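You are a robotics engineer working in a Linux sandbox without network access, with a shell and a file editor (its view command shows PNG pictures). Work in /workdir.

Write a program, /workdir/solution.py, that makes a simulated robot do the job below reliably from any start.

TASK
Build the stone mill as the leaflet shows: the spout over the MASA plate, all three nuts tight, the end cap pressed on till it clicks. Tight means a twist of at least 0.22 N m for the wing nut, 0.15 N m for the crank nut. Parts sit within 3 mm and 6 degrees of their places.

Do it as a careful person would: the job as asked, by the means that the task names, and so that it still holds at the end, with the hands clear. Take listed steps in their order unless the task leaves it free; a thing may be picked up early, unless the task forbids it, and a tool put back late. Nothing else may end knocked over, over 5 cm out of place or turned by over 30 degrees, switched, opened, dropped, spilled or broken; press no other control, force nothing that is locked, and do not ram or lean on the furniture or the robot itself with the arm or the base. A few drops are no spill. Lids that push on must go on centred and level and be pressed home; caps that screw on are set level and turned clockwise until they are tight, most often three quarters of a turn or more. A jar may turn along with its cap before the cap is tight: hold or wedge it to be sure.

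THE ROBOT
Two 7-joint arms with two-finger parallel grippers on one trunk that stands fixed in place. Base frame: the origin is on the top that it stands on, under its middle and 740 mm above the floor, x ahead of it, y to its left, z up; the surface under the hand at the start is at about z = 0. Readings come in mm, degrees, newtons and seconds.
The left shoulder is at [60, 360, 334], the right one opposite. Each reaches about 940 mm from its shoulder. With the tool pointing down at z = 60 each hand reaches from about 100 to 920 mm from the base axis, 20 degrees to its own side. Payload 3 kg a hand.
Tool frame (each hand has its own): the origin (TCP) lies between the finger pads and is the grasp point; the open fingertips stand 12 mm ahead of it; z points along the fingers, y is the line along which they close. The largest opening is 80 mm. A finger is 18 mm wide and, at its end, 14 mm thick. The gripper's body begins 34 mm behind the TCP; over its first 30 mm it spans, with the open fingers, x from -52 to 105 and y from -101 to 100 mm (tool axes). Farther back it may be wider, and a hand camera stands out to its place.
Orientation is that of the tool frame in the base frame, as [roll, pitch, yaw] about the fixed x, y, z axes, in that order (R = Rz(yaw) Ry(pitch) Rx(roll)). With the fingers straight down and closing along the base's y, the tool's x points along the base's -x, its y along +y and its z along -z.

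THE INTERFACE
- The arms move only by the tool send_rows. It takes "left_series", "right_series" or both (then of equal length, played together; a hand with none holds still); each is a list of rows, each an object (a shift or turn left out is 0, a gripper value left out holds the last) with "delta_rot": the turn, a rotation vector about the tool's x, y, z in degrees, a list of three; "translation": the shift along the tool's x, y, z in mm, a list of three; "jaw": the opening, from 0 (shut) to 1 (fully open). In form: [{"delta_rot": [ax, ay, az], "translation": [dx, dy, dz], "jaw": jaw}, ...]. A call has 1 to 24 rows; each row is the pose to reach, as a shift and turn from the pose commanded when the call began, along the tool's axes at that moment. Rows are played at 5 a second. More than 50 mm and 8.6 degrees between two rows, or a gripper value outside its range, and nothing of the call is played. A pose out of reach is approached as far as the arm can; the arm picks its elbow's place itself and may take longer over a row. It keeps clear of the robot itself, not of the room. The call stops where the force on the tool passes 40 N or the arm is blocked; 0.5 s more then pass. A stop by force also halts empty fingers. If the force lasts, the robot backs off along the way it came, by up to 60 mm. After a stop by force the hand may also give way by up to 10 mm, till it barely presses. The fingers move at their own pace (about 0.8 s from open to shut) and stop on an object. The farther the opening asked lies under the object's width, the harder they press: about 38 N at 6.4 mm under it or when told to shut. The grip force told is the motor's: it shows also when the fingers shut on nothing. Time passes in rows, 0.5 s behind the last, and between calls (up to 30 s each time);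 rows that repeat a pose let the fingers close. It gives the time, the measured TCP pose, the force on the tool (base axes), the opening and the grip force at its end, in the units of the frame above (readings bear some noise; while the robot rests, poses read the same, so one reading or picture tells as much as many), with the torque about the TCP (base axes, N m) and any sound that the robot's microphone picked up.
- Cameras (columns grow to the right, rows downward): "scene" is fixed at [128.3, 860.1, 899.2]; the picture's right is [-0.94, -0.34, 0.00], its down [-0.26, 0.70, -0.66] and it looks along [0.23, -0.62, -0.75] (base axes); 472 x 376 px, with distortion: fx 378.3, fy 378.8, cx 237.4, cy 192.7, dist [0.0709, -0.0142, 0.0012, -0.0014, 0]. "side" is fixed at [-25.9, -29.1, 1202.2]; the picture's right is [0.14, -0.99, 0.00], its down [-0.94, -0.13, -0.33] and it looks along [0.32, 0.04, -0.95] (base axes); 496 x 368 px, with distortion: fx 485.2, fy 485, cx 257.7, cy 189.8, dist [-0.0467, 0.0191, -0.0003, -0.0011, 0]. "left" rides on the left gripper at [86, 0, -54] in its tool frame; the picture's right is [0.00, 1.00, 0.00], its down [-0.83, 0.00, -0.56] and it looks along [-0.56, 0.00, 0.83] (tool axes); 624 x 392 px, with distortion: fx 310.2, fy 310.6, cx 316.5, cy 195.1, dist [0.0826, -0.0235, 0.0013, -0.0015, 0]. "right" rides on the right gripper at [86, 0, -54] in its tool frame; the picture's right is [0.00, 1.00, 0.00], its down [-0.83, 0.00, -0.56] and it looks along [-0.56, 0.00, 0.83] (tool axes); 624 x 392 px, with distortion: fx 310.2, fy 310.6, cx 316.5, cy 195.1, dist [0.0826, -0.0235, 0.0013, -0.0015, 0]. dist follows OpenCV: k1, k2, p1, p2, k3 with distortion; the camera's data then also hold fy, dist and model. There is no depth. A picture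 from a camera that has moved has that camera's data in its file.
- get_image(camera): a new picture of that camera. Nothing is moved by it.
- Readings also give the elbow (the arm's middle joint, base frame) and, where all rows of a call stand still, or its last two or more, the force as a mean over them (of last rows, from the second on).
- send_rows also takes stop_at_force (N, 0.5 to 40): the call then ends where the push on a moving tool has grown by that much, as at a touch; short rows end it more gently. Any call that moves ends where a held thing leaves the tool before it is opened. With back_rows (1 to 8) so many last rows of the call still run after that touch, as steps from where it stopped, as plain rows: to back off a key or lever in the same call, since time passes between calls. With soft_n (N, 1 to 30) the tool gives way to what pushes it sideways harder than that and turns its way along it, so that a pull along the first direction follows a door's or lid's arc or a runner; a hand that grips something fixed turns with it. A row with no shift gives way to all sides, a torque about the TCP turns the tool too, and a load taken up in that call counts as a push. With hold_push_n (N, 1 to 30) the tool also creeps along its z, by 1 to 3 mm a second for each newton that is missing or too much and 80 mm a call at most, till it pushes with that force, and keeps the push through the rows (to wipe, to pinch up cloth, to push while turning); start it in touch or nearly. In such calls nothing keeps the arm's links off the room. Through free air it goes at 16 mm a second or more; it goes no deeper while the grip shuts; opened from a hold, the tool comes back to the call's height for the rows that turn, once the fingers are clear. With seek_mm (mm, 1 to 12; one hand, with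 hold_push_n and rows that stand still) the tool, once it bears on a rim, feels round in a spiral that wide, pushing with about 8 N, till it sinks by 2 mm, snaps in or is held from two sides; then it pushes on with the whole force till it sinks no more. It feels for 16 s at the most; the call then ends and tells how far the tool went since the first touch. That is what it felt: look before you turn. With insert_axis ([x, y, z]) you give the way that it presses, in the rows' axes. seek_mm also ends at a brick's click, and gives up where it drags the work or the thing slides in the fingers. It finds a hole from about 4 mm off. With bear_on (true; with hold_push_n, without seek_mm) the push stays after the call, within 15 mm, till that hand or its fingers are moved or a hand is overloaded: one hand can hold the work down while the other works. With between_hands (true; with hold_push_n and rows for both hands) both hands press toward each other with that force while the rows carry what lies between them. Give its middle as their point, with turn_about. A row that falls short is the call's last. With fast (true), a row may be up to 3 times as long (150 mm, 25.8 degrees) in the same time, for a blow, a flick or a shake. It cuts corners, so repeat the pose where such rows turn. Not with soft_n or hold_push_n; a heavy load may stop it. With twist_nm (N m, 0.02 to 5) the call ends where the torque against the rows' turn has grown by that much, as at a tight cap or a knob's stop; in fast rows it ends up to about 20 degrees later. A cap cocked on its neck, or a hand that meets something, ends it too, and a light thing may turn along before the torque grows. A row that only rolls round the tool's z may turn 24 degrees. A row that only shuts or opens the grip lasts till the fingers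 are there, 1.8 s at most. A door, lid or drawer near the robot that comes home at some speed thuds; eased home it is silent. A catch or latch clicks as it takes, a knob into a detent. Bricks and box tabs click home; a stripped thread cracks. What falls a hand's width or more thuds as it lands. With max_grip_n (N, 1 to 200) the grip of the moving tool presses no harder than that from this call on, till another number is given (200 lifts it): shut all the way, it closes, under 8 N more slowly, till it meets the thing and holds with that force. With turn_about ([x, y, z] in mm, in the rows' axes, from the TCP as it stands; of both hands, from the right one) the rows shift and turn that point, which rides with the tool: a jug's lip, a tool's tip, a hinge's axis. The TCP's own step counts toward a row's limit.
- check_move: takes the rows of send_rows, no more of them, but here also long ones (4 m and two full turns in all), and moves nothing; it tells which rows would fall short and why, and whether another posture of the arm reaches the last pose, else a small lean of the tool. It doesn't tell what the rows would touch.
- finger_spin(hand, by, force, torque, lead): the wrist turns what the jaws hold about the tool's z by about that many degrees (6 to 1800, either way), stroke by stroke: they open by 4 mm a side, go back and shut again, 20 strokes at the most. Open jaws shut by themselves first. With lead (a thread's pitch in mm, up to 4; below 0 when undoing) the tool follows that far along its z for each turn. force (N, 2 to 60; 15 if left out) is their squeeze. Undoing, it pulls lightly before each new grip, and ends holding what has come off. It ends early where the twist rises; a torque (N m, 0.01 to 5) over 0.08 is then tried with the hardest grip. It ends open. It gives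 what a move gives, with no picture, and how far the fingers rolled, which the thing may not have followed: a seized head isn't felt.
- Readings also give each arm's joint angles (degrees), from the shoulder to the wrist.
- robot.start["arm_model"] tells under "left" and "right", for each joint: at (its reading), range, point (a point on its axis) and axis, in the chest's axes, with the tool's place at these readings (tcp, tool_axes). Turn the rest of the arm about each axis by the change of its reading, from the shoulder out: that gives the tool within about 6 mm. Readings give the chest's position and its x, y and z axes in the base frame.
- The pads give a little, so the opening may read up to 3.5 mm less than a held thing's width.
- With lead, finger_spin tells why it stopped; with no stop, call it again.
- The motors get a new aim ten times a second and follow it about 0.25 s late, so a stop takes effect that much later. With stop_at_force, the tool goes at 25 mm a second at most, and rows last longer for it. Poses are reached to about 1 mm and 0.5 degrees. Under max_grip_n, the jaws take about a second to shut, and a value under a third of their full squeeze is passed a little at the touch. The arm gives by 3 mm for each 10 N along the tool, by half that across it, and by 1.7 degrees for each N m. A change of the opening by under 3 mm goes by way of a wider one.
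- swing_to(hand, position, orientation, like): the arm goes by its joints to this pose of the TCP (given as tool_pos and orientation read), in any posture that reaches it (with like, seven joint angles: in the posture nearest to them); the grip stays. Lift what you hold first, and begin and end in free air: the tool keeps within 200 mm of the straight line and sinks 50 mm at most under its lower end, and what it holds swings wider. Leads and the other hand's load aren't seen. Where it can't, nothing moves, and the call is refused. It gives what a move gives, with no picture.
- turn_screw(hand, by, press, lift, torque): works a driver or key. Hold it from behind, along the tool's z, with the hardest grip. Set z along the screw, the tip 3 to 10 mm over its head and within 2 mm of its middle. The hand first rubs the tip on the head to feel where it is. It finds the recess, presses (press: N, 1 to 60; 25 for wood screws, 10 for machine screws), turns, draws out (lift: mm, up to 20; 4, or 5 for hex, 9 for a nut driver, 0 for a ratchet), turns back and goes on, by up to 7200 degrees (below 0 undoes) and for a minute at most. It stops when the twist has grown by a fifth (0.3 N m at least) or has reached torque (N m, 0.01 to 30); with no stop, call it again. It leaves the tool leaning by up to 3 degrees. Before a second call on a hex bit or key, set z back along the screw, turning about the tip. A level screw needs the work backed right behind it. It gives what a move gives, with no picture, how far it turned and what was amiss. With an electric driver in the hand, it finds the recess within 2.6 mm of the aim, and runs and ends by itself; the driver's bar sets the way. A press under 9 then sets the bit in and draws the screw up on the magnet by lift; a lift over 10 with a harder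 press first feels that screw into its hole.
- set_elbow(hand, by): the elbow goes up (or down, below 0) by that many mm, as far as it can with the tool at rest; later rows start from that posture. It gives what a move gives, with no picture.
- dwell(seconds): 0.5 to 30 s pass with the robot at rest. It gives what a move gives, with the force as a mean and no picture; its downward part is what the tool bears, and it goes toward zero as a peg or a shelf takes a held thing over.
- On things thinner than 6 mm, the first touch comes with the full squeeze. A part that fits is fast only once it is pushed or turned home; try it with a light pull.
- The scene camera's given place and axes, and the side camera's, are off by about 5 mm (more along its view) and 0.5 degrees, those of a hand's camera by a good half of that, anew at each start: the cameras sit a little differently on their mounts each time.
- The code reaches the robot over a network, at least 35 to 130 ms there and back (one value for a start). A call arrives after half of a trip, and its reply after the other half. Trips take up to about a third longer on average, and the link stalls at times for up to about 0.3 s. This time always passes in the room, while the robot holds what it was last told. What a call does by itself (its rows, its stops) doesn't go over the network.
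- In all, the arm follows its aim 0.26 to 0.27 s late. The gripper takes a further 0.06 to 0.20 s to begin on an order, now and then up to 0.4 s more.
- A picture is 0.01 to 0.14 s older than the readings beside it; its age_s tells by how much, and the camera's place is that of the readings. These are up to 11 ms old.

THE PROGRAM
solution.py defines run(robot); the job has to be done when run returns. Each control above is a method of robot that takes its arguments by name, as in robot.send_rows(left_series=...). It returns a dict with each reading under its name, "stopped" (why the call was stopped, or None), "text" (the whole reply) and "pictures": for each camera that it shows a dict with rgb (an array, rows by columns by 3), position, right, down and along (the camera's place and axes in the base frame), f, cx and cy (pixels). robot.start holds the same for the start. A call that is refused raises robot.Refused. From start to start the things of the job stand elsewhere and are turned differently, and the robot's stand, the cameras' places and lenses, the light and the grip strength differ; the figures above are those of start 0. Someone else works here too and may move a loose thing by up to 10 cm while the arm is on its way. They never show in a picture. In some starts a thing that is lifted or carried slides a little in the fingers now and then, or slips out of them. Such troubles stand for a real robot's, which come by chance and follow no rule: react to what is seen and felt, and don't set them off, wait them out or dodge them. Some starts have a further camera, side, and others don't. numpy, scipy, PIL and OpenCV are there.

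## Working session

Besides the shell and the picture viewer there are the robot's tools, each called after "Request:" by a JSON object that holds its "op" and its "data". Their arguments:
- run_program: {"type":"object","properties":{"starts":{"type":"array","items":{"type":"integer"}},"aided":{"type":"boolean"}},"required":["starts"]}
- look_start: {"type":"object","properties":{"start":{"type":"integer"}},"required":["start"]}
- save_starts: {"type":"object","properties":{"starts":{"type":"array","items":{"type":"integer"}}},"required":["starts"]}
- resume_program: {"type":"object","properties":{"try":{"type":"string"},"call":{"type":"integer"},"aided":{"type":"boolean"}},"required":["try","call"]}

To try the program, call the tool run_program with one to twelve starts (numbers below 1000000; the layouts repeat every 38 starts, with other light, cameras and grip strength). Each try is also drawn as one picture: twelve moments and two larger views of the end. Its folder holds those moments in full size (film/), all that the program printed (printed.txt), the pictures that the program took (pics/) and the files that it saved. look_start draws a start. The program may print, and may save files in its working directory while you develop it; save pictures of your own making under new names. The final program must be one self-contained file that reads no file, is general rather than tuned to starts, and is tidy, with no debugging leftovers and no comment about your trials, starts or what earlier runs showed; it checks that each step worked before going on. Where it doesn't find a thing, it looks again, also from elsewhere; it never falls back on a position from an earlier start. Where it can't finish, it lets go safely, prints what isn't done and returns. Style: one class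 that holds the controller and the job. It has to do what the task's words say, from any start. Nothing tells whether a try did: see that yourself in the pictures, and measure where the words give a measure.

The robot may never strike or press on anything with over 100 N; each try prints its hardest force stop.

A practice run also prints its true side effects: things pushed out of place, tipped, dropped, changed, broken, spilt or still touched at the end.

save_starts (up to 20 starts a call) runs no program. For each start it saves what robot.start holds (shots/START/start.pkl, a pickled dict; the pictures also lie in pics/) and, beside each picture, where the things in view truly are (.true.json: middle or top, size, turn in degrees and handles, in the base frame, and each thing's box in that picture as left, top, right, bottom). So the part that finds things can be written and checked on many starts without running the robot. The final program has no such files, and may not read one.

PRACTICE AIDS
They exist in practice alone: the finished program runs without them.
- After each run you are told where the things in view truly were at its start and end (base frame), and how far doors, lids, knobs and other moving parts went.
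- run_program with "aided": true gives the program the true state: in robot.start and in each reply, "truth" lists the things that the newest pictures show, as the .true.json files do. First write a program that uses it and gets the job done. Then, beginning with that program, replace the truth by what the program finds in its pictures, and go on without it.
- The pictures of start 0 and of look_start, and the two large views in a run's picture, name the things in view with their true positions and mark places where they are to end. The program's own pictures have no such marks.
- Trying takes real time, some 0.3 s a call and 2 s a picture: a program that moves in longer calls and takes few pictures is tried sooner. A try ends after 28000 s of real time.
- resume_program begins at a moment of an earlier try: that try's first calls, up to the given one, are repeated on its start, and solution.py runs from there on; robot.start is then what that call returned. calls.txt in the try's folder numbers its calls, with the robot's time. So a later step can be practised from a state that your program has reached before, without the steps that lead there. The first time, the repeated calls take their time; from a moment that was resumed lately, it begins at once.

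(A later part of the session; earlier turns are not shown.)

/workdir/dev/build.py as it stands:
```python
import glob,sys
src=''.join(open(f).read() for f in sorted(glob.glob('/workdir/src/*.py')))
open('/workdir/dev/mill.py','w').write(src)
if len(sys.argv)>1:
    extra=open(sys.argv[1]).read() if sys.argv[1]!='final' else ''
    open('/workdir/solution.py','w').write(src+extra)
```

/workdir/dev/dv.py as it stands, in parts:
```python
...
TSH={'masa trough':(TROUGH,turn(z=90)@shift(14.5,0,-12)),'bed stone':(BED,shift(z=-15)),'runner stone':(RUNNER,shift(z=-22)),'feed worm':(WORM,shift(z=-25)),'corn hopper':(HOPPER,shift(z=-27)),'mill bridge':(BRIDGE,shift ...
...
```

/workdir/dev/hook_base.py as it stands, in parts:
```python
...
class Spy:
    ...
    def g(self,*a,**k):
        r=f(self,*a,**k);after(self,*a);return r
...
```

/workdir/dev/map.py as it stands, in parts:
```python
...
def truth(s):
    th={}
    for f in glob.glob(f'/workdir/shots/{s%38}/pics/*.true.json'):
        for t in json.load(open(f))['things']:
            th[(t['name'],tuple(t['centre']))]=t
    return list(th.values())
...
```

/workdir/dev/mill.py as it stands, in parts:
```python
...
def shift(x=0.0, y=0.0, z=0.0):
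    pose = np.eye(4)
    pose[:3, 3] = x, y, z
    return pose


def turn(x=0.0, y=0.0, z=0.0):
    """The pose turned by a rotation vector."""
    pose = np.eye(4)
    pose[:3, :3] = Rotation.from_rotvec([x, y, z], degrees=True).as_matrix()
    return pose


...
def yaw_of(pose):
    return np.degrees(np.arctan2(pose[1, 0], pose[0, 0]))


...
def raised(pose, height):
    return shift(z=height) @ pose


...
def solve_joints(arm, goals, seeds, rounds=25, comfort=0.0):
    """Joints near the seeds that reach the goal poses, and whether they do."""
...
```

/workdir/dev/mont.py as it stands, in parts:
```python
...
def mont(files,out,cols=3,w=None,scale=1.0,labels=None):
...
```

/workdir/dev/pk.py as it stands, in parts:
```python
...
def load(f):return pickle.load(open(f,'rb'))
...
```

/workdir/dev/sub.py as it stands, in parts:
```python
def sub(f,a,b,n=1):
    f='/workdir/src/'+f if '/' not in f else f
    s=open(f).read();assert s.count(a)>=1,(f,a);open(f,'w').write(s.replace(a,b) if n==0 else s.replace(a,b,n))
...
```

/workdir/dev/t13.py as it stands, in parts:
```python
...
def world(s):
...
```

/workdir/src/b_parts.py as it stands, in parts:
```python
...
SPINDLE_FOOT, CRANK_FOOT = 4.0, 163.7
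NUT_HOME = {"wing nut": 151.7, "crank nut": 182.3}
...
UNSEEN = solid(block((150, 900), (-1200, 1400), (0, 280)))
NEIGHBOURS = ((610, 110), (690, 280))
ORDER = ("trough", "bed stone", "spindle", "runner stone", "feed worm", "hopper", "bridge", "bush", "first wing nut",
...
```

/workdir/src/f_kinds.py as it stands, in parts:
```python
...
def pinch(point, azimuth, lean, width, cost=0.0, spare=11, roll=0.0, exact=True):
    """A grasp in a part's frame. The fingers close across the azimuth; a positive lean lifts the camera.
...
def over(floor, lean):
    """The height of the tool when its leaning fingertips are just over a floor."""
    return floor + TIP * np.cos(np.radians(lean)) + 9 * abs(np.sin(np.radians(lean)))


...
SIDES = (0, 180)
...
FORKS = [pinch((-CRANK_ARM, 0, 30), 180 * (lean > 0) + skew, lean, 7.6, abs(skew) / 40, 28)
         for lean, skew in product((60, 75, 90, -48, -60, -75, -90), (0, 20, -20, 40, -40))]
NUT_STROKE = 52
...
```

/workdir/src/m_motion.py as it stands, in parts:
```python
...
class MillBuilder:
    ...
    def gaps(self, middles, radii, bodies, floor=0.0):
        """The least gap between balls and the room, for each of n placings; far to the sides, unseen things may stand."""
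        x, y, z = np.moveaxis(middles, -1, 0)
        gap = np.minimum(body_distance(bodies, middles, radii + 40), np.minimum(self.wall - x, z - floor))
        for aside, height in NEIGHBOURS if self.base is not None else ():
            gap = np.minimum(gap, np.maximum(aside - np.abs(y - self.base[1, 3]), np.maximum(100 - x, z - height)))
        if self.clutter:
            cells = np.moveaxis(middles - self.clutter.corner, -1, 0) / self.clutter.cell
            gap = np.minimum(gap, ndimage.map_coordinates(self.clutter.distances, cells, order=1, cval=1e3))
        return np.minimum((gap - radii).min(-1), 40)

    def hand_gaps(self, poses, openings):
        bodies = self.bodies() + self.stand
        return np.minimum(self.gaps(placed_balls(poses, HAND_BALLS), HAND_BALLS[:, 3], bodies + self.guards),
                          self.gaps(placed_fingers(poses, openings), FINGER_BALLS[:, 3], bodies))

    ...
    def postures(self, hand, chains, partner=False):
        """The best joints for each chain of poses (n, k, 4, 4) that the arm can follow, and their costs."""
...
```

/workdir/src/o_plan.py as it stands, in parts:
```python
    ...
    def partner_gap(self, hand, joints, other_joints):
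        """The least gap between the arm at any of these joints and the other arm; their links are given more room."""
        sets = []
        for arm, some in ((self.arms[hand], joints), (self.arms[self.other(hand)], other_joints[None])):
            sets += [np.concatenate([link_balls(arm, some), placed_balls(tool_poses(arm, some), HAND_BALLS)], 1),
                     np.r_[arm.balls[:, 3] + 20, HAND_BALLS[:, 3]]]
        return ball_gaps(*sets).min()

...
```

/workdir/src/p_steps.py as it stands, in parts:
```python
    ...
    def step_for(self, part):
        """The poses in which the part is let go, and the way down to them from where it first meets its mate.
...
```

```bash
cd /workdir/dev; cat t50.py; echo ------; cat t51.py; echo ------; cat t29.py; echo ------; cat t41.py; echo -----; cat t13.py; echo ----; cat ov.py | head -50; ls ../runs | tail -20
```

```text
from ov import *
def loc(v):
    held=[(shapeof(l[0]),v.tool@l[1]) for h,l in v.load.items() if l and h==v.hand]
    hn=[l[0] for l in v.load.values() if l]
    scr=[(shapeof(n),P) for n,(P,s) in v.world.items() if P is not None and n not in hn]+held
    base,sup=fit_pose([v],BASE,v.base,(1.2,1.2,1,.12,.12,.12),scr,shift(*v.tool[:3,3]),1)
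    v.camera,v.tool=v.base@inv(base)@v.camera,v.base@inv(base)@v.tool
    return v
if __name__=='__main__':
    ims=[]
    for run,n in [('026_start47',k) for k in(739,741,747,752,757)]+[('026_start55',k) for k in [int(glob.glob('/workdir/runs/026_start55/v*endcap-seat.pkl')[0].split('/v')[-1][:3])]]:
        v=loc(V(run,n));C=v.world['crank'][0];cap=v.tool@v.load[v.hand][1]
        pin=C@shift(-CRANK_ARM,0,73.3)
        box=pixels_of(v,apply(pin,[(-14,-14,-12),(14,14,-12),(14,-14,12),(-14,14,12)]))
        print(n,'cap-pin',cap[:3,3]-pin[:3,3],tilt_of(cap))
        ims.append(overlay(v,[(CRANK,C),(CAP,cap),(GRIP,v.world['grip'][0])],600,label=v.name,box=box,pad=4))
    mont(ims,'/workdir/v/a.png',3)
------
from ov import *
import os
def cases():
    for s in (0,1,12,20):
        for f in sorted(glob.glob(f'/workdir/runs/027_start{s}/t[0-9]*.pkl')):
            t=pickle.load(open(f,'rb'));n=int(f[-7:-4]);g=glob.glob(f'/workdir/runs/027_start{s}/v{n:03d}_*')
            if t and g:yield s,n,t,g[0]
if __name__=='__main__':
    ims=[];seen={}
    for s,n,t,g in cases():
        if t['tilt']>20 and 'near' in g:
            k=(s,t['name'],t['tilt'],round(t['centre'][0],-1));seen[k]=seen.get(k,0)+1
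            if seen[k]!=2:continue
            v=loadv(g);c=np.array(t['centre']);r=max(t['size'])*.62
            box=pixels_of(v,c+np.array(list(product((-r,r),(-r,r),(0,)))))
            lo,hi=box.min(0),box.max(0);cc=(lo+hi)/2;kk=300/(hi-lo).max()
            M=np.array([[-kk,0,150+kk*cc[0]],[0,-kk,150+kk*cc[1]]])
            im=cv2.warpAffine(np.ascontiguousarray(v.rgb[:,:,::-1]),M,(300,300),flags=cv2.INTER_CUBIC)
            cv2.putText(im,f"{s}/{n} {t['name']} {t['tilt']}",(3,292),0,.45,(255,0,0),1);ims.append(im)
    mont(ims,'/workdir/v/a.png',6)
------
# offline emulation of the whole job: planning + paths
from t13 import *
class Emu(MillBuilder):
    def note(self,*a):pass
    def go(self,hand,q,alone=True):
        o=self.other(hand)
        if alone and not self.parked(o):self.go(o,np.r_[-65,READY,np.clip(self.joints(o)[6],-120,30)],False)
        t=time.time()
        for k in range(3):
            if self.plan_path(hand,q):break
            self.out.append('NOWAY')
        self.tp=getattr(self,'tp',0)+time.time()-t
        if time.time()-t>12:
            self.out.append(f'path{time.time()-t:.0f}s');pickle.dump(({k:v for k,v in vars(self).items() if k!='robot'}|{'state':{k:v for k,v in self.state.items() if k!='pictures'}},hand,q),open(f'/tmp/paths/{self.s}_{len(self.out)}.pkl','wb'))
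        self.state[hand+'_joint angles']=q
    def pick(self,part,move):
        self.state[move.hand+'_opening']=move.grasp.opening;self.go(move.hand,move.pick_joints)
        self.state[move.hand+'_opening']=move.grasp.width;self.load[move.hand]=Record(part=part,pose=inv(move.grasp.pose))
        T=move.pose@move.grasp.pose;lean=np.degrees(np.arcsin(np.clip(T[2,0],-1,1)))
        if move.cost>6 or not move.final:self.out.append(f"{part.name.replace(' ','')[:7]}{'' if move.final else '>'}{move.hand[0]}{lean:.0f}({move.cost:.0f})")
    def put_down(self,part,move):
        self.go(move.hand,move.place_joints);self.load[move.hand]=None;part.pose=move.pose;part.relays+=1
    def persist(self,part,work):
        try:
            for _ in range(5):
                if work(part):return
            raise Trouble('loop')
        except Trouble as e:
            self.out.append(f'FAIL[{part.name} @{(apply(part.pose,part.shape.middle)-self.base[:3,3])[:2].round().tolist()} {str(e)[:18]}]');self.failed(part)
    def failed(self,part):
        st=self.step_for(part);part.pose=raised(st.poses[0],-st.short);part.seated=True
    def fit_part(self,part):
        if part.sort=='bridge' and self.hold_cost(part)>12:
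            m=self.plan_rake(part);self.out.append(f'RAKE{m.cost:.0f}');self.state[m.hand+'_opening']=61;self.go(m.hand,m.pick_joints);part.pose=m.pose;return False
        st=self.step_for(part);move=self.plan_transfer(part,st);self.pick(part,move);self.put_down(part,move)
        if move.final:part.pose=raised(move.pose,-st.short-8*('wing' in part.name));part.seated=True
        if move.final and part.sort=='crank nut':
            m=self.plan_pair(self.parts['crank'].pose@turn(z=-4));self.out.append(f'pair{m.cost:.0f}')
            if np.isfinite(m.cost):
                self.state[m.hand+'_opening']=37;self.go(m.hand,m.pick_joints)
                self.state[m.hand+'_joint angles']=solve_joints(self.arms[m.hand],(m.pose@m.grasp.pose)[None],m.pick_joints[None])[0][0]
                self.state[m.helper+'_opening']=36;self.go(m.helper,m.fork_joints,False);self.go(m.helper,np.array([-65,-15,0,115,0,80,-45.]),False)
        return move.final
def emu(s):
    b=world(s);b.__class__=Emu;b.out=[];b.s=s;return b
if __name__=='__main__':
    for s in map(int,sys.argv[1:]):
        b=emu(s);t0=time.time();b.make_room();b.out.append('|')
        for p in b.parts.values():b.persist(p,b.fit_part)
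        print(s,b.base[:2,3].astype(int),f'{time.time()-t0:.0f}s ({b.tp:.0f})',' '.join(b.out),flush=True)
------
from t13 import *
done=set()
for s in map(int,sys.argv[1:]):
    b=world(s);k=tuple(b.base[:2,3])
    for p in list(b.parts.values())[:10]:
        st=b.step_for(p);p.pose=raised(st.poses[0],-st.short-7*('nut' in p.name));p.seated=True
    b.parts['crank'].pose=None;b.parts['crank nut'].pose=None
    o=[];t=time.time()
    for yaw in range(0,360,15):
        m=b.plan_pair(raised(b.base,CRANK_FOOT)@turn(z=yaw))
        o.append(f"{yaw}:-" if np.isinf(m.cost) else f"{yaw}:{m.hand[0]}{m.cost:.0f}")
    print(s,np.array(k,int),f'{(time.time()-t)/24:.1f}s',' '.join(o),flush=True)
-----
from dv import *
NM={'masa trough':'trough','mill spindle':'spindle','corn hopper':'hopper','mill bridge':'bridge','bearing bush':'bush','mill crank':'crank','crank grip':'grip'}
ORDER=['trough','bed stone','spindle','runner stone','feed worm','hopper','bridge','bush','first wing nut','second wing nut','crank','crank nut','grip','end cap']
def world(s):
    b=MillBuilder(Record(Refused=KeyError,start=pickle.load(open(f'/workdir/shots/{s}/start.pkl','rb'))))
    T={t['name']:t for t in truth(s)};sp=T['mill spindle']['centre']
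    d=T.get('narrow divider')
    if d:bx,by=d['centre'][0]-30,d['centre'][1]+506
    else:bx,by={1:(335,30),5:(335,30),17:(385,80),23:(385,180),28:(385,180),29:(385,-20),31:(385,380)}[s]
    b.base=shift(bx,by);b.wall=bx+360;b.fixtures['base']=(BASE,b.base)
    L=T.get('stone mill leaflet');b.fixtures['leaflet']=(LEAFLET,shift(*L['centre'][:2])@turn(z=L['yaw']+90) if L else shift(bx+250,by))
    b.fixtures['div']=(solid(block((-96,96),(-55,2),(0,88)),lathe([(0,102),(52,60)],190,-194),lathe([(0,90),(58,60)],-60,-179)),shift(bx+30,by-506))
    for n,sh,P in tposes(s):
        n=NM.get(n,n)
        if n=='wing nut':n='second wing nut' if b.parts['first wing nut'].pose is not None else 'first wing nut'
        b.parts[n]=b.new_part(n);b.parts[n].pose=P
    for k,p in enumerate(b.missing()):p.pose=shift(bx-60,by+560-40*k)@p.kind.rest;print(s,'missing',p.name)
    for h in b.HANDS:b.state[h+'_joint angles']=[-65,-15,0,115,0,80,-45]
    return b
if __name__=='__main__':
  for s in map(int,sys.argv[1:]):
    b=world(s);o=[];t0=time.time()
    p=b.parts['spindle'];t=time.time();tr=b.plan_relay(p,b.seat_stations(p,b.step_for(p)));o.append(f'pre {tr.cost:.0f} {time.time()-t:.0f}s')
    if np.isfinite(tr.cost):p.pose=tr.pose
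    for n in ORDER:
        if n not in b.parts:o.append(n+':none');continue
        p=b.parts[n];st=b.step_for(p);t=time.time();txt=''
        try:
            for k in range(3):
                tr=b.plan_transfer(p,st);T=tr.pose@tr.grasp.pose
                lean=np.degrees(np.arcsin(T[2,0])) if tilt_of(T@DOWN)<89 else 90*np.sign(T[2,0])
                txt+=f"{'>' if k else ''}{tr.hand[0]}{lean:.0f}{'b' if T[0,2]<-.3 and abs(lean)>40 else ''}({tr.cost:.0f})"
                p.pose=tr.pose
                if tr.final:break
                p.relays+=1
        except Trouble as e:txt+='FAIL '+str(e)[:16];p.pose=st.poses[0]
        p.pose=raised(p.pose,-st.short);p.seated=True;o.append(f'{n.replace(" stone","").replace(" ","")[:7]} {txt}'+(f' {time.time()-t:.0f}s' if time.time()-t>8 else ''))
    print(s,b.base[:2,3].astype(int),f'{time.time()-t0:.0f}s',' | '.join(o),flush=True)
----
from dv import *
def shapeof(n):return KINDS[n if n in KINDS else n.split(' ',1)[1]].shape
def show(v,names=None,size=500,full=False,pad=14):
    items=[]
    for h,l in v.load.items():
        if l and h==v.hand:items.append((l[0],shapeof(l[0]),v.tool@l[1]))
    held=[l[0] for l in v.load.values() if l]
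    for n,(P,s) in v.world.items():
        if P is not None and n not in held and (s or (names and n in names)):items.append((n,shapeof(n),P))
    items.append(('base',BASE,v.base))
    if names:items.sort(key=lambda i:i[0] not in names)
    if full:
        im=cv2.resize(np.ascontiguousarray(v.rgb[::-1,::-1,::-1]),None,fx=size/624,fy=size/624,interpolation=cv2.INTER_AREA if size<624 else cv2.INTER_CUBIC)
        cv2.putText(im,v.name[:28],(3,12),0,.42,(255,0,0),1);return im
    return overlay(v,[i[1:] for i in items],size,label=v.name[:30],pad=pad)
def V(run,n):return loadv(glob.glob(f'/workdir/runs/{run}/v{n:03d}_*.pkl')[0])
if __name__=='__main__':
    run=sys.argv[1];ims=[]
    full='full' in sys.argv;size=next((int(a[2:]) for a in sys.argv if a.startswith('s=')),500);cols=next((int(a[2:]) for a in sys.argv if a.startswith('c=')),3)
    for a in sys.argv[2:]:
        if a[0].isdigit():
            n,*names=a.split(':');ims.append(show(V(run,int(n)),names,size,full))
    mont(ims,'/workdir/v/a.png',cols)
019_start25
019_start6
020_start1
020_start20
020_start25
020_start6
021_start20
022_start1
023_start1
024_start1
025_start1
026_start47
026_start51
026_start55
026_start64
027_start0
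027_start1
027_start12
027_start20
028_start47
```

```bash
cd /workdir/dev; export OMP_NUM_THREADS=1 OPENBLAS_NUM_THREADS=1; cat dv.py; sed -i 's/move=self.plan_transfer(part,st)/move=self.plan_transfer(part,self.seat_stations(part,st))/' t29.py; mkdir -p /tmp/paths; (timeout 500 python3 t41.py 19 > /tmp/t41_19.txt 2>&1 &); timeout 500 python3 t41.py 27; cat /tmp/t41_19.txt
```

```text
import sys;sys.path.insert(0,'/workdir/dev')
from mill import *
import mill,pickle,glob,time
from mont import mont
np.set_printoptions(precision=2,suppress=True,linewidth=170)
CAL={'left':[0.2,-0.55,-3.93,0.07,-0.1,-0.07],'right':[1.32,3.48,-2.28,0,-0.02,0.01]}
def oldview(n,run='004_start0'):
    p,_,l=pickle.load(open(f'/workdir/runs/{run}/{n}.pkl','rb'))
    h=min(('left','right'),key=lambda h:abs(norm(np.array(l[h+'_tool_pos'])-p['position'])-102))
    v=make_view(p,l[h+'_opening']);v.camera=v.told@twist(CAL[h]);v.name=n;v.hand=h;return v
def overlay(v,items,size=420,others=None,pad=14,flip=True,label=None,box=None):
    pts=[];ws=[]
    for shape,pose in items:
        rel=inv(v.camera)@pose
        P,t,w=seen_edges(v,shape,rel,finger_bodies(v.tool,v.opening)+[o for o in items if o[1] is not pose]+(others or []))
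        pts.append(project(v,apply(rel,P)));ws.append(w)
    allp=np.vstack(pts);ws=np.concatenate(ws)
    ref=pts[0] if len(pts[0]) else np.array([[0,0],[623,391]])
    if box is not None:ref=np.array(box)
    lo=ref.min(0)-pad;hi=ref.max(0)+pad;c=(lo+hi)/2;k=size/(hi-lo).max()
    s=-k if flip else k
    M=np.array([[s,0,size/2-s*c[0]],[0,s,size/2-s*c[1]]])
    im=cv2.warpAffine(np.ascontiguousarray(v.rgb[:,:,::-1]),M,(size,size),flags=cv2.INTER_CUBIC)
    for p,w in zip(allp@M[:,:2].T+M[:,2],ws):
        cv2.circle(im,(int(p[0]*16),int(p[1]*16)),12,(0,255,0) if w>.55 else (255,255,0),-1,cv2.LINE_AA,4)
    if label:cv2.putText(im,label,(3,size-6),0,.42,(255,255,255),1)
    return im
def fitpose(vs,shape,pose,spread=(5,5,.3,.05,.05,8),reaches=(6,4,2.5,1.5)):
    for _ in range(2):
        S=[(v,*seen_edges(v,shape,inv(v.camera)@pose,finger_bodies(v.tool,v.opening))) for v in vs]
        P=lambda x:shift(*pose[:3,3]+x[:3])@turn(*x[3:6])@shift(*-pose[:3,3])@pose
        x,sup=fit_edges(S,lambda x:[inv(v.camera)@P(x) for v in vs],spread,reaches)
        pose=P(x);reaches=reaches[-2:]
    return pose,sup
def loadv(f,cal=None):
    d=pickle.load(open(f,'rb'));d['rgb']=cv2.imdecode(d['rgb'],1)
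    v=Record(**d);v.tints=None;v.tones=cv2.GaussianBlur(v.rgb.astype(np.float32)@OPPONENT.T,(0,0),0.6);v.name=f.split('/')[-1][:-4]
    if cal:v.camera=v.told@twist(cal[v.hand])
    return v
def runv(run,tag='',cal=None):return [loadv(f,cal) for f in sorted(glob.glob(f'/workdir/runs/{run}*/v[0-9]*_{tag}*.pkl'))]
def side(v,c,ra,rb,k=8,g=5,a=None):
    e=v.camera[:3,3]-c;e[2]=0;e=unit(e)
    a=np.array([-e[1],e[0],0]) if a is None else np.array(a,float)
    return grid(v,c,a,(0,0,1),ra,rb,k,g)
def grid(v,o,a,b,ra,rb,k=6,g=10):
    a=np.array(a,float);b=np.array(b,float)
    i,j=np.meshgrid(ra[0]+np.arange(int((ra[1]-ra[0])*k))/k,rb[1]-np.arange(int((rb[1]-rb[0])*k))/k)
    uv=pixels_of(v,np.array(o,float)+i[...,None]*a+j[...,None]*b).astype(np.float32)
    im=cv2.remap(np.ascontiguousarray(v.rgb[:,:,::-1]),uv[...,0],uv[...,1],cv2.INTER_CUBIC);o2=im.copy()
    for x in range(int(np.ceil(ra[0]/g))*g,ra[1],g):
        u=int(round((x-ra[0])*k));cv2.line(o2,(u,0),(u,9999),(255,255,0),1);cv2.putText(im,str(x),(u+2,24),0,.35,(255,0,0),1)
    for y in range(int(np.ceil(rb[0]/g))*g,rb[1],g):
        u=int(round((rb[1]-y)*k));cv2.line(o2,(0,u),(9999,u),(255,255,0),1);cv2.putText(im,str(y),(2,u-2),0,.35,(255,0,0),1)
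    return cv2.addWeighted(im,.75,o2,.25,0)
from map import truth
TSH={'masa trough':(TROUGH,turn(z=90)@shift(14.5,0,-12)),'bed stone':(BED,shift(z=-15)),'runner stone':(RUNNER,shift(z=-22)),'feed worm':(WORM,shift(z=-25)),'corn hopper':(HOPPER,shift(z=-27)),'mill bridge':(BRIDGE,shift(z=-6)),'bearing bush':(BUSH,shift(z=-11)),'mill crank':(CRANK,turn(z=180)@shift(37.5,0,-37)),'crank grip':(GRIP,shift(z=-27.5)),'wing nut':(WING_NUT,shift(z=-10.5)),'crank nut':(CRANK_NUT,shift(z=-8)),'end cap':(CAP,shift(z=-8)),'mill spindle':(SPINDLE,turn(y=-90)@shift(z=-96))}
def tposes(s):return [(t['name'],TSH[t['name']][0],shift(*t['centre'])@turn(z=t['yaw'])@TSH[t['name']][1]) for t in truth(s) if t['name'] in TSH]
SURV={0:'007',13:'007',**{s:'008' for s in(1,3,5,6,7,8,10,15,19,26,31,37)}}
def surv(s,tag=''):return runv(f'{SURV[s]}_start{s}/',tag) if 0 else [loadv(f) for f in sorted(glob.glob(f'/workdir/runs/{SURV[s]}_start{s}/v[0-9]*_{tag}*.pkl'))]
STAND=[(POLE,np.eye(4)),(PEDESTAL,shift(60,360)),(PEDESTAL,shift(60,-360))]
def survc(s,tag=''):
    M,P=pickle.load(open('/workdir/dev/cal.pkl','rb'))[s];vs=surv(s,tag)
    for v in vs:v.camera=v.told@M[v.hand];v.open=~covered(v,finger_bodies(v.tool,v.opening)+STAND)
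    return vs,P
27 [385 380] 0.2s 0:- 15:- 30:- 45:- 60:- 75:- 90:- 105:- 120:- 135:- 150:- 165:- 180:- 195:- 210:- 225:- 240:- 255:- 270:- 285:- 300:- 315:- 330:- 345:-
19 [385 380] 0.2s 0:- 15:- 30:- 45:- 60:- 75:- 90:- 105:- 120:- 135:- 150:- 165:- 180:- 195:- 210:- 225:- 240:- 255:- 270:- 285:- 300:- 315:- 330:- 345:-
```

```bash
cd /workdir/dev; export OMP_NUM_THREADS=1 OPENBLAS_NUM_THREADS=1; cat > t52.py <<'EOF'
from t13 import *
for s in map(int,sys.argv[1:]):
    b=world(s)
    for p in list(b.parts.values())[:10]:
        st=b.step_for(p);p.pose=raised(st.poses[0],-st.short-7*('nut' in p.name));p.seated=True
    b.parts['crank'].pose=None;b.parts['crank nut'].pose=None
    L=b.fixtures['leaflet'][1];print(s,'leaflet',L[:2,3]-b.base[:2,3],yaw_of(L))
    for yaw in range(0,360,30):
        crank=raised(b.base,CRANK_FOOT)@turn(z=yaw)
        nut = shift(*b.base[:2, 3], NUT_HOME["crank nut"]) @ turn(z=yaw_of(crank))
        grasps = [pinch((0, 0, over(5, 0)), side, 0, 26) for side in SIDES]
        rolls = np.array([[raised(nut @ grasp.pose, 50)] + [nut @ grasp.pose @ turn(z=share * NUT_STROKE) for share in (0, 0.8, 0, -0.8)] for grasp in grasps])
        lunges = np.array([[crank @ fork.pose @ shift(z=-back) for back in (70, 0)] for fork in FORKS])
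        room = np.minimum(*(b.hand_gaps(lunges[:, k], FORKS[0].opening) for k in (0, 1)))
        o=[]
        for hand, helper in (b.HANDS, b.HANDS[::-1]):
            above, tc = b.postures(hand, rolls)
            behind, fc = b.postures(helper, lunges)
            ok=np.isfinite(fc)&(room>4);g=[]
            for i,k in product(np.flatnonzero(tc<np.inf),np.flatnonzero(ok)):
                turning = solve_joints(b.arms[hand], rolls[i], np.tile(above[i], (5, 1)), 8)[0]
                forking = solve_joints(b.arms[helper], lunges[k], np.tile(behind[k], (2, 1)), 8)[0]
                g.append(min(b.partner_gap(hand, turning, joints) for joints in forking))
            o.append(f"{hand}: turn{tc} forks reach {np.isfinite(fc).sum()} roomy {(room>4).sum()} both {ok.sum()} mincost {fc[ok].min(initial=99):.1f} gap {max(g,default=-99):.0f}")
        print('  ',yaw,' | '.join(o))
EOF
python3 t52.py 19 3
```

```text
19 leaflet [208.  33.] 3.0000000000000004
   0 left: turn[3.32 3.52] forks reach 0 roomy 0 both 0 mincost 99.0 gap -99 | right: turn[inf inf] forks reach 0 roomy 0 both 0 mincost 99.0 gap -99
   30 left: turn[3.34 3.4 ] forks reach 0 roomy 5 both 0 mincost 99.0 gap -99 | right: turn[inf inf] forks reach 4 roomy 5 both 2 mincost 3.7 gap -99
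   60 left: turn[3.35 3.38] forks reach 0 roomy 21 both 0 mincost 99.0 gap -99 | right: turn[inf inf] forks reach 18 roomy 21 both 11 mincost 0.3 gap -99
   90 left: turn[3.37 3.36] forks reach 0 roomy 25 both 0 mincost 99.0 gap -99 | right: turn[inf inf] forks reach 32 roomy 25 both 22 mincost 0.1 gap -99
   120 left: turn[ inf 3.34] forks reach 0 roomy 20 both 0 mincost 99.0 gap -99 | right: turn[inf inf] forks reach 33 roomy 20 both 20 mincost 0.1 gap -99
   150 left: turn[ inf 3.33] forks reach 0 roomy 9 both 0 mincost 99.0 gap -99 | right: turn[inf inf] forks reach 25 roomy 9 both 9 mincost 0.2 gap -99
   180 left: turn[3.52 3.32] forks reach 0 roomy 2 both 0 mincost 99.0 gap -99 | right: turn[inf inf] forks reach 19 roomy 2 both 2 mincost 0.2 gap -99
   210 left: turn[3.4  3.34] forks reach 0 roomy 9 both 0 mincost 99.0 gap -99 | right: turn[inf inf] forks reach 23 roomy 9 both 9 mincost 0.1 gap -99
   240 left: turn[3.38 3.35] forks reach 0 roomy 18 both 0 mincost 99.0 gap -99 | right: turn[inf inf] forks reach 31 roomy 18 both 18 mincost 0.1 gap -99
   270 left: turn[3.36 3.37] forks reach 0 roomy 25 both 0 mincost 99.0 gap -99 | right: turn[inf inf] forks reach 35 roomy 25 both 25 mincost 0.1 gap -99
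   300 left: turn[3.34  inf] forks reach 0 roomy 22 both 0 mincost 99.0 gap -99 | right: turn[inf inf] forks reach 23 roomy 22 both 16 mincost 0.2 gap -99
   330 left: turn[3.33  inf] forks reach 0 roomy 12 both 0 mincost 99.0 gap -99 | right: turn[inf inf] forks reach 9 roomy 12 both 7 mincost 2.0 gap -99
3 leaflet [254.   0.] 0.0
   0 left: turn[3.32 3.52] forks reach 0 roomy 0 both 0 mincost 99.0 gap -99 | right: turn[inf inf] forks reach 0 roomy 0 both 0 mincost 99.0 gap -99
   30 left: turn[3.34 3.4 ] forks reach 0 roomy 5 both 0 mincost 99.0 gap -99 | right: turn[inf inf] forks reach 4 roomy 5 both 2 mincost 3.7 gap -99
   60 left: turn[3.35 3.38] forks reach 0 roomy 21 both 0 mincost 99.0 gap -99 | right: turn[inf inf] forks reach 18 roomy 21 both 11 mincost 0.3 gap -99
   90 left: turn[3.37 3.35] forks reach 0 roomy 25 both 0 mincost 99.0 gap -99 | right: turn[inf inf] forks reach 32 roomy 25 both 22 mincost 0.1 gap -99
   120 left: turn[ inf 3.34] forks reach 0 roomy 22 both 0 mincost 99.0 gap -99 | right: turn[inf inf] forks reach 33 roomy 22 both 22 mincost 0.1 gap -99
   150 left: turn[ inf 3.32] forks reach 0 roomy 15 both 0 mincost 99.0 gap -99 | right: turn[inf inf] forks reach 25 roomy 15 both 15 mincost 0.1 gap -99
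   180 left: turn[3.52 3.32] forks reach 0 roomy 8 both 0 mincost 99.0 gap -99 | right: turn[inf inf] forks reach 19 roomy 8 both 8 mincost 0.1 gap -99
   210 left: turn[3.4  3.34] forks reach 0 roomy 15 both 0 mincost 99.0 gap -99 | right: turn[inf inf] forks reach 25 roomy 15 both 15 mincost 0.1 gap -99
   240 left: turn[3.38 3.35] forks reach 0 roomy 22 both 0 mincost 99.0 gap -99 | right: turn[inf inf] forks reach 33 roomy 22 both 22 mincost 0.1 gap -99
   270 left: turn[3.35 3.37] forks reach 0 roomy 25 both 0 mincost 99.0 gap -99 | right: turn[inf inf] forks reach 35 roomy 25 both 25 mincost 0.1 gap -99
   300 left: turn[3.34  inf] forks reach 0 roomy 22 both 0 mincost 99.0 gap -99 | right: turn[inf inf] forks reach 23 roomy 22 both 16 mincost 0.2 gap -99
   330 left: turn[3.32  inf] forks reach 0 roomy 12 both 0 mincost 99.0 gap -99 | right: turn[inf inf] forks reach 9 roomy 12 both 7 mincost 2.0 gap -99
```

```bash
cd /workdir/dev; cat > t53.py <<'EOF'
from dv import *
ims=[]
for s in (19,13,9,10):
    st=pickle.load(open(f'/workdir/shots/{s}/start.pkl','rb'))
    for c in ('scene','side'):
        if c in st['pictures']:
            im=cv2.resize(np.ascontiguousarray(st['pictures'][c]['rgb'][:,:,2::-1]),(500,380));cv2.putText(im,f'{s} {c}',(3,14),0,.5,(255,0,0),1);ims.append(im)
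mont(ims,'/workdir/v/a.png',3)
from collections import defaultdict
from t13 import world
N=defaultdict(list)
for s in range(38):
    b=world(s)
    for t in truth(s):
        if t['name'] not in TSH:N[t['name']].append(np.r_[np.array(t['centre'])-b.base[:3,3],t['size']])
for n,v in N.items():
    v=np.array(v);print(n,len(v),v.min(0)[:3],v.max(0)[:3],v.max(0)[3:])
EOF
python3 t53.py
```

```text
stone mill leaflet 36 [208. -38. 133.] [261.  59. 133.] [420. 193. 265.]
narrow divider 31 [  30. -506.   48.] [  30. -506.   48.] [185.   2.  80.]
wide divider 2 [  30. -554.   48.] [  30. -554.   48.] [192.   2.  80.]
steamer lid 1 [ 190. -700.   26.] [ 190. -700.   26.] [205. 205.  52.]
```

View /workdir/v/a.png

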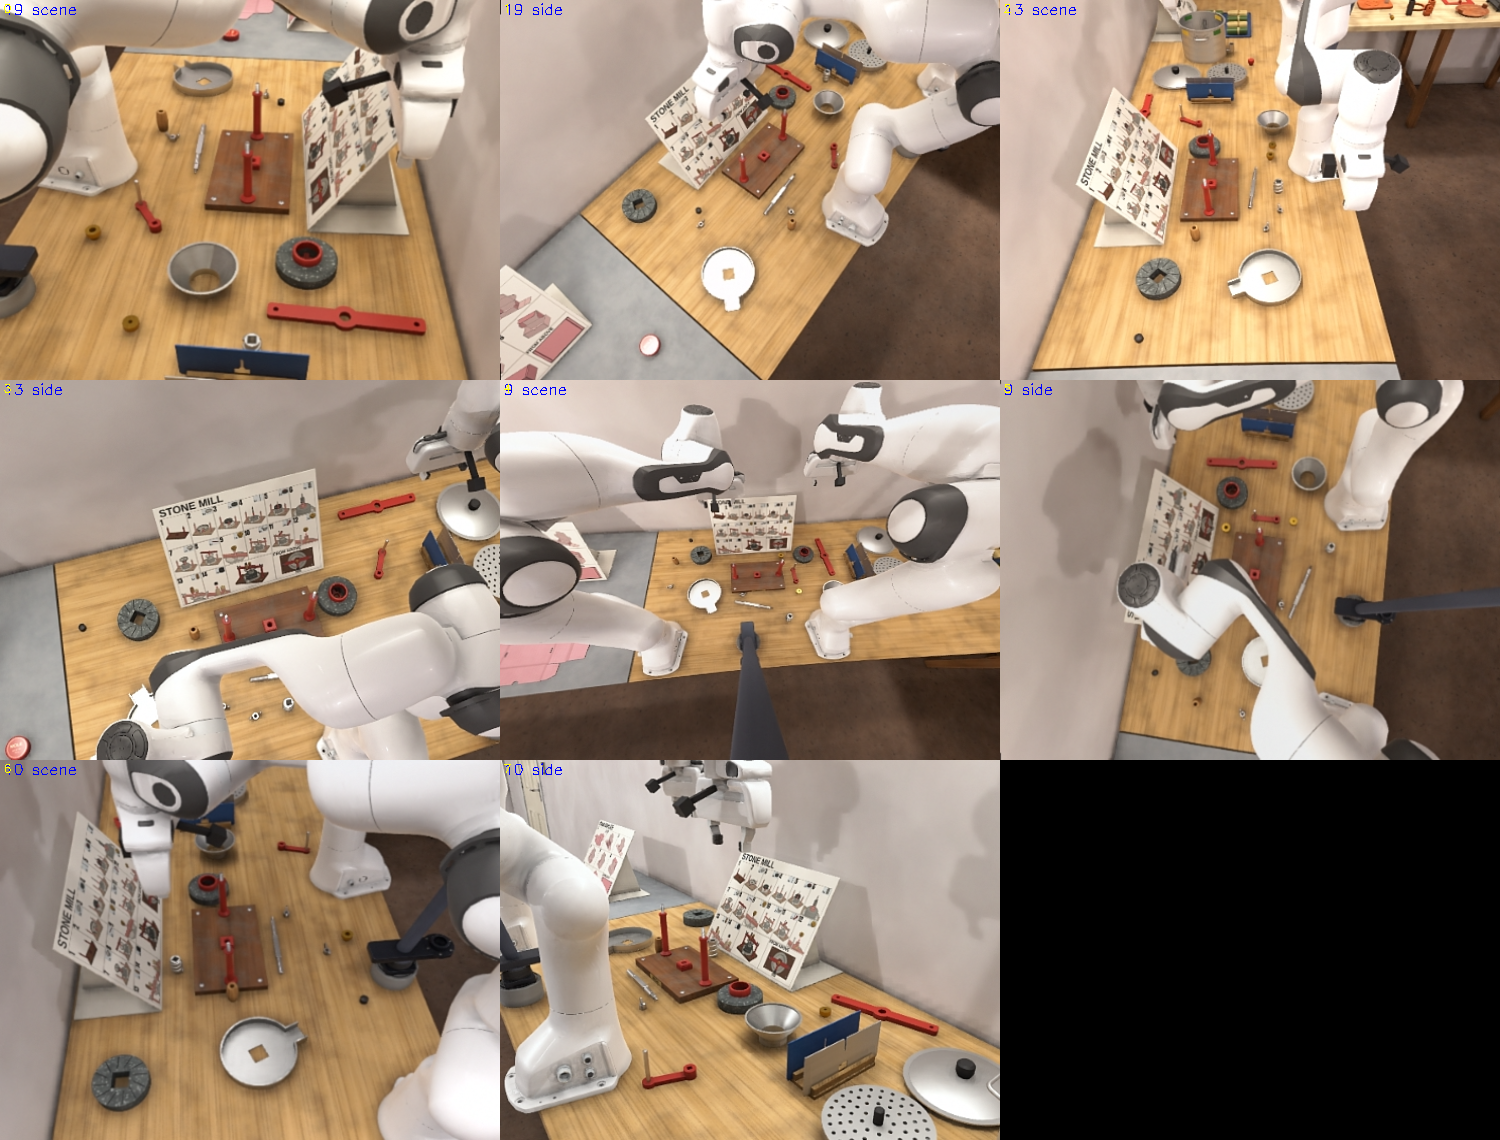

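```bash
cd /workdir; export OMP_NUM_THREADS=1 OPENBLAS_NUM_THREADS=1; python3 - <<'EOF'
import sys;sys.path.insert(0,'dev')
from sub import *
sub('src/b_parts.py','NEIGHBOURS = ((610, 110), (690, 280))','NEIGHBOURS = ((-250, 610, 110), (60, 690, 280), (-250, 860, 250))')
sub('src/m_motion.py','''        for aside, height in NEIGHBOURS if self.base is not None else ():
            gap = np.minimum(gap, np.maximum(aside - np.abs(y - self.base[1, 3]), np.maximum(100 - x, z - height)))''','''        for ahead, aside, height in NEIGHBOURS if self.base is not None else ():
            gap = np.minimum(gap, np.max([self.base[0, 3] + ahead - x, aside - np.abs(y - self.base[1, 3]), z - height], 0))''')
EOF
cat dev/sub.py; python3 dev/build.py; cd dev; python3 t52.py 19 3 | cut -c1-100
```

```text
def sub(f,a,b,n=1):
    f='/workdir/src/'+f if '/' not in f else f
    s=open(f).read();assert s.count(a)>=1,(f,a);open(f,'w').write(s.replace(a,b) if n==0 else s.replace(a,b,n))
def cut(f,a,b,new=''):
    f='/workdir/src/'+f if '/' not in f else f
    s=open(f).read();i=s.index(a);j=s.index(b,i+1);open(f,'w').write(s[:i]+new+s[j:])
19 leaflet [208.  33.] 3.0000000000000004
   0 left: turn[3.32 3.52] forks reach 0 roomy 0 both 0 mincost 99.0 gap -99 | right: turn[inf inf] 
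   30 left: turn[3.34 3.4 ] forks reach 2 roomy 5 both 0 mincost 99.0 gap -99 | right: turn[inf inf]
   60 left: turn[3.35 3.38] forks reach 20 roomy 21 both 14 mincost 2.4 gap 23 | right: turn[inf inf
   90 left: turn[3.37 3.36] forks reach 32 roomy 25 both 23 mincost 2.3 gap 14 | right: turn[inf inf
   120 left: turn[ inf 3.34] forks reach 28 roomy 20 both 17 mincost 2.6 gap 19 | right: turn[inf in
   150 left: turn[ inf 3.33] forks reach 14 roomy 9 both 8 mincost 2.9 gap 8 | right: turn[inf inf] 
   180 left: turn[3.52 3.32] forks reach 0 roomy 2 both 0 mincost 99.0 gap -99 | right: turn[inf inf
   210 left: turn[3.4  3.34] forks reach 0 roomy 9 both 0 mincost 99.0 gap -99 | right: turn[inf inf
   240 left: turn[3.38 3.35] forks reach 0 roomy 18 both 0 mincost 99.0 gap -99 | right: turn[inf in
   270 left: turn[3.36 3.37] forks reach 0 roomy 25 both 0 mincost 99.0 gap -99 | right: turn[inf in
   300 left: turn[3.34  inf] forks reach 0 roomy 22 both 0 mincost 99.0 gap -99 | right: turn[inf in
   330 left: turn[3.33  inf] forks reach 0 roomy 12 both 0 mincost 99.0 gap -99 | right: turn[inf in
3 leaflet [254.   0.] 0.0
   0 left: turn[3.32 3.52] forks reach 0 roomy 0 both 0 mincost 99.0 gap -99 | right: turn[inf inf] 
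   30 left: turn[3.34 3.4 ] forks reach 2 roomy 5 both 0 mincost 99.0 gap -99 | right: turn[inf inf]
   60 left: turn[3.35 3.38] forks reach 20 roomy 21 both 14 mincost 2.4 gap 23 | right: turn[inf inf
   90 left: turn[3.37 3.35] forks reach 32 roomy 25 both 23 mincost 2.3 gap 14 | right: turn[inf inf
   120 left: turn[ inf 3.34] forks reach 28 roomy 22 both 19 mincost 2.6 gap 19 | right: turn[inf in
   150 left: turn[ inf 3.32] forks reach 14 roomy 15 both 10 mincost 2.9 gap 17 | right: turn[inf in
   180 left: turn[3.52 3.32] forks reach 0 roomy 8 both 0 mincost 99.0 gap -99 | right: turn[inf inf
   210 left: turn[3.4  3.34] forks reach 0 roomy 15 both 0 mincost 99.0 gap -99 | right: turn[inf in
   240 left: turn[3.38 3.35] forks reach 0 roomy 22 both 0 mincost 99.0 gap -99 | right: turn[inf in
   270 left: turn[3.35 3.37] forks reach 0 roomy 25 both 0 mincost 99.0 gap -99 | right: turn[inf in
   300 left: turn[3.34  inf] forks reach 0 roomy 22 both 0 mincost 99.0 gap -99 | right: turn[inf in
   330 left: turn[3.32  inf] forks reach 0 roomy 12 both 0 mincost 99.0 gap -99 | right: turn[inf in
```

```bash
cd /workdir/dev; export OMP_NUM_THREADS=1 OPENBLAS_NUM_THREADS=1; sed -i 's/range(0,360,15)/range(0,360,10)/; s/\/24:.1f/\/36:.1f/' t41.py; (timeout 550 python3 t41.py 19 13 9 22 1 10 > /tmp/t41_a.txt 2>&1 &); timeout 550 python3 t41.py 27 12 16 0 20 23; sleep 5; cat /tmp/t41_a.txt
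```

```text
27 [385 380] 0.4s 0:- 10:- 20:- 30:- 40:l13 50:l8 60:l8 70:l8 80:l8 90:l7 100:l7 110:l7 120:l7 130:l6 140:l7 150:l7 160:l10 170:- 180:- 190:- 200:- 210:- 220:- 230:- 240:- 250:- 260:- 270:- 280:- 290:- 300:- 310:- 320:- 330:- 340:- 350:-
12 [385 -20] 1.0s 0:r3 10:l3 20:- 30:r5 40:r6 50:r6 60:r4 70:l4 80:l2 90:l2 100:l1 110:l1 120:l1 130:l1 140:l0 150:l0 160:l4 170:- 180:- 190:- 200:r2 210:r0 220:r1 230:r1 240:r1 250:r1 260:r1 270:r2 280:r2 290:r4 300:r5 310:r5 320:l4 330:r3 340:r4 350:r3
16 [385  30] 0.9s 0:l3 10:l3 20:l4 30:l4 40:r4 50:l4 60:l5 70:l4 80:l2 90:l2 100:l1 110:l1 120:l1 130:l1 140:l1 150:l0 160:l2 170:l4 180:- 190:- 200:r4 210:r0 220:r0 230:r1 240:r1 250:r1 260:r1 270:r2 280:r2 290:r4 300:r4 310:l6 320:r4 330:l5 340:- 350:r4
0 [385  80] 1.0s 0:l3 10:l4 20:l2 30:l4 40:l3 50:r3 60:r3 70:l3 80:l2 90:l1 100:l1 110:l1 120:l1 130:l1 140:l1 150:l1 160:l1 170:- 180:- 190:- 200:r4 210:r0 220:r0 230:r0 240:r1 250:r1 260:r1 270:r2 280:r2 290:r4 300:r5 310:l5 320:l7 330:r7 340:l5 350:l3
20 [385 130] 1.1s 0:l4 10:l3 20:l3 30:l2 40:l3 50:l4 60:l3 70:l3 80:l2 90:l2 100:l1 110:l1 120:l1 130:l1 140:l1 150:l1 160:l2 170:l2 180:- 190:- 200:r4 210:r1 220:r1 230:r1 240:r1 250:r1 260:r1 270:r2 280:r3 290:r4 300:r6 310:r8 320:- 330:l4 340:l6 350:r5
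23 [385 180] 0.9s 0:l4 10:l6 20:l4 30:l3 40:l3 50:l3 60:l4 70:l4 80:l3 90:l2 100:l2 110:l2 120:l2 130:l2 140:l2 150:l2 160:l3 170:l3 180:- 190:- 200:r5 210:r2 220:r1 230:r1 240:r1 250:r1 260:r2 270:r2 280:r3 290:r4 300:r6 310:r8 320:- 330:- 340:l5 350:l7
19 [385 380] 0.4s 0:- 10:- 20:- 30:- 40:l13 50:l8 60:l8 70:l8 80:l8 90:l7 100:l9 110:l7 120:l7 130:l9 140:l7 150:l10 160:- 170:- 180:- 190:- 200:- 210:- 220:- 230:- 240:- 250:- 260:- 270:- 280:- 290:- 300:- 310:- 320:- 330:- 340:- 350:-
13 [385 480] 0.4s 0:- 10:- 20:- 30:- 40:- 50:- 60:- 70:l8 80:l8 90:l6 100:l7 110:l6 120:l6 130:l7 140:l7 150:l10 160:- 170:- 180:- 190:- 200:- 210:- 220:- 230:- 240:- 250:- 260:- 270:- 280:- 290:- 300:- 310:- 320:- 330:- 340:- 350:-
9 [335 -70] 1.0s 0:r6 10:r6 20:l4 30:- 40:- 50:- 60:l7 70:l5 80:l4 90:l2 100:l2 110:l1 120:l1 130:l1 140:l0 150:l0 160:l4 170:- 180:- 190:r3 200:r2 210:r1 220:r1 230:r1 240:r1 250:r1 260:r2 270:r2 280:r4 290:r5 300:r5 310:r7 320:r4 330:l4 340:r5 350:r4
22 [335 -20] 0.8s 0:r3 10:l3 20:- 30:l4 40:- 50:l8 60:l7 70:l5 80:l4 90:l2 100:l2 110:l1 120:l1 130:l1 140:l1 150:l0 160:l4 170:- 180:- 190:- 200:r2 210:r1 220:r1 230:r1 240:r1 250:r1 260:r2 270:r2 280:r4 290:r5 300:r7 310:r4 320:- 330:- 340:r4 350:r6
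1 [335  30] 0.9s 0:r8 10:l5 20:l3 30:- 40:l5 50:l4 60:l7 70:l5 80:l4 90:l2 100:l2 110:l1 120:l1 130:l1 140:l1 150:l1 160:l1 170:- 180:- 190:- 200:r4 210:r0 220:r0 230:r1 240:r1 250:r1 260:r2 270:r2 280:r4 290:r5 300:r6 310:r8 320:r4 330:r5 340:- 350:r3
10 [ 385 -120] 1.1s 0:r4 10:l5 20:r6 30:r4 40:- 50:l7 60:l6 70:l4 80:l3 90:l2 100:l1 110:l1 120:l1 130:l1 140:l1 150:l1 160:l4 170:- 180:- 190:r2 200:r2 210:r1 220:r1 230:r1 240:r1 250:r1 260:r1 270:r2 280:r2 290:r3 300:r3 310:l4 320:r3 330:r3 340:r3 350:r3
```

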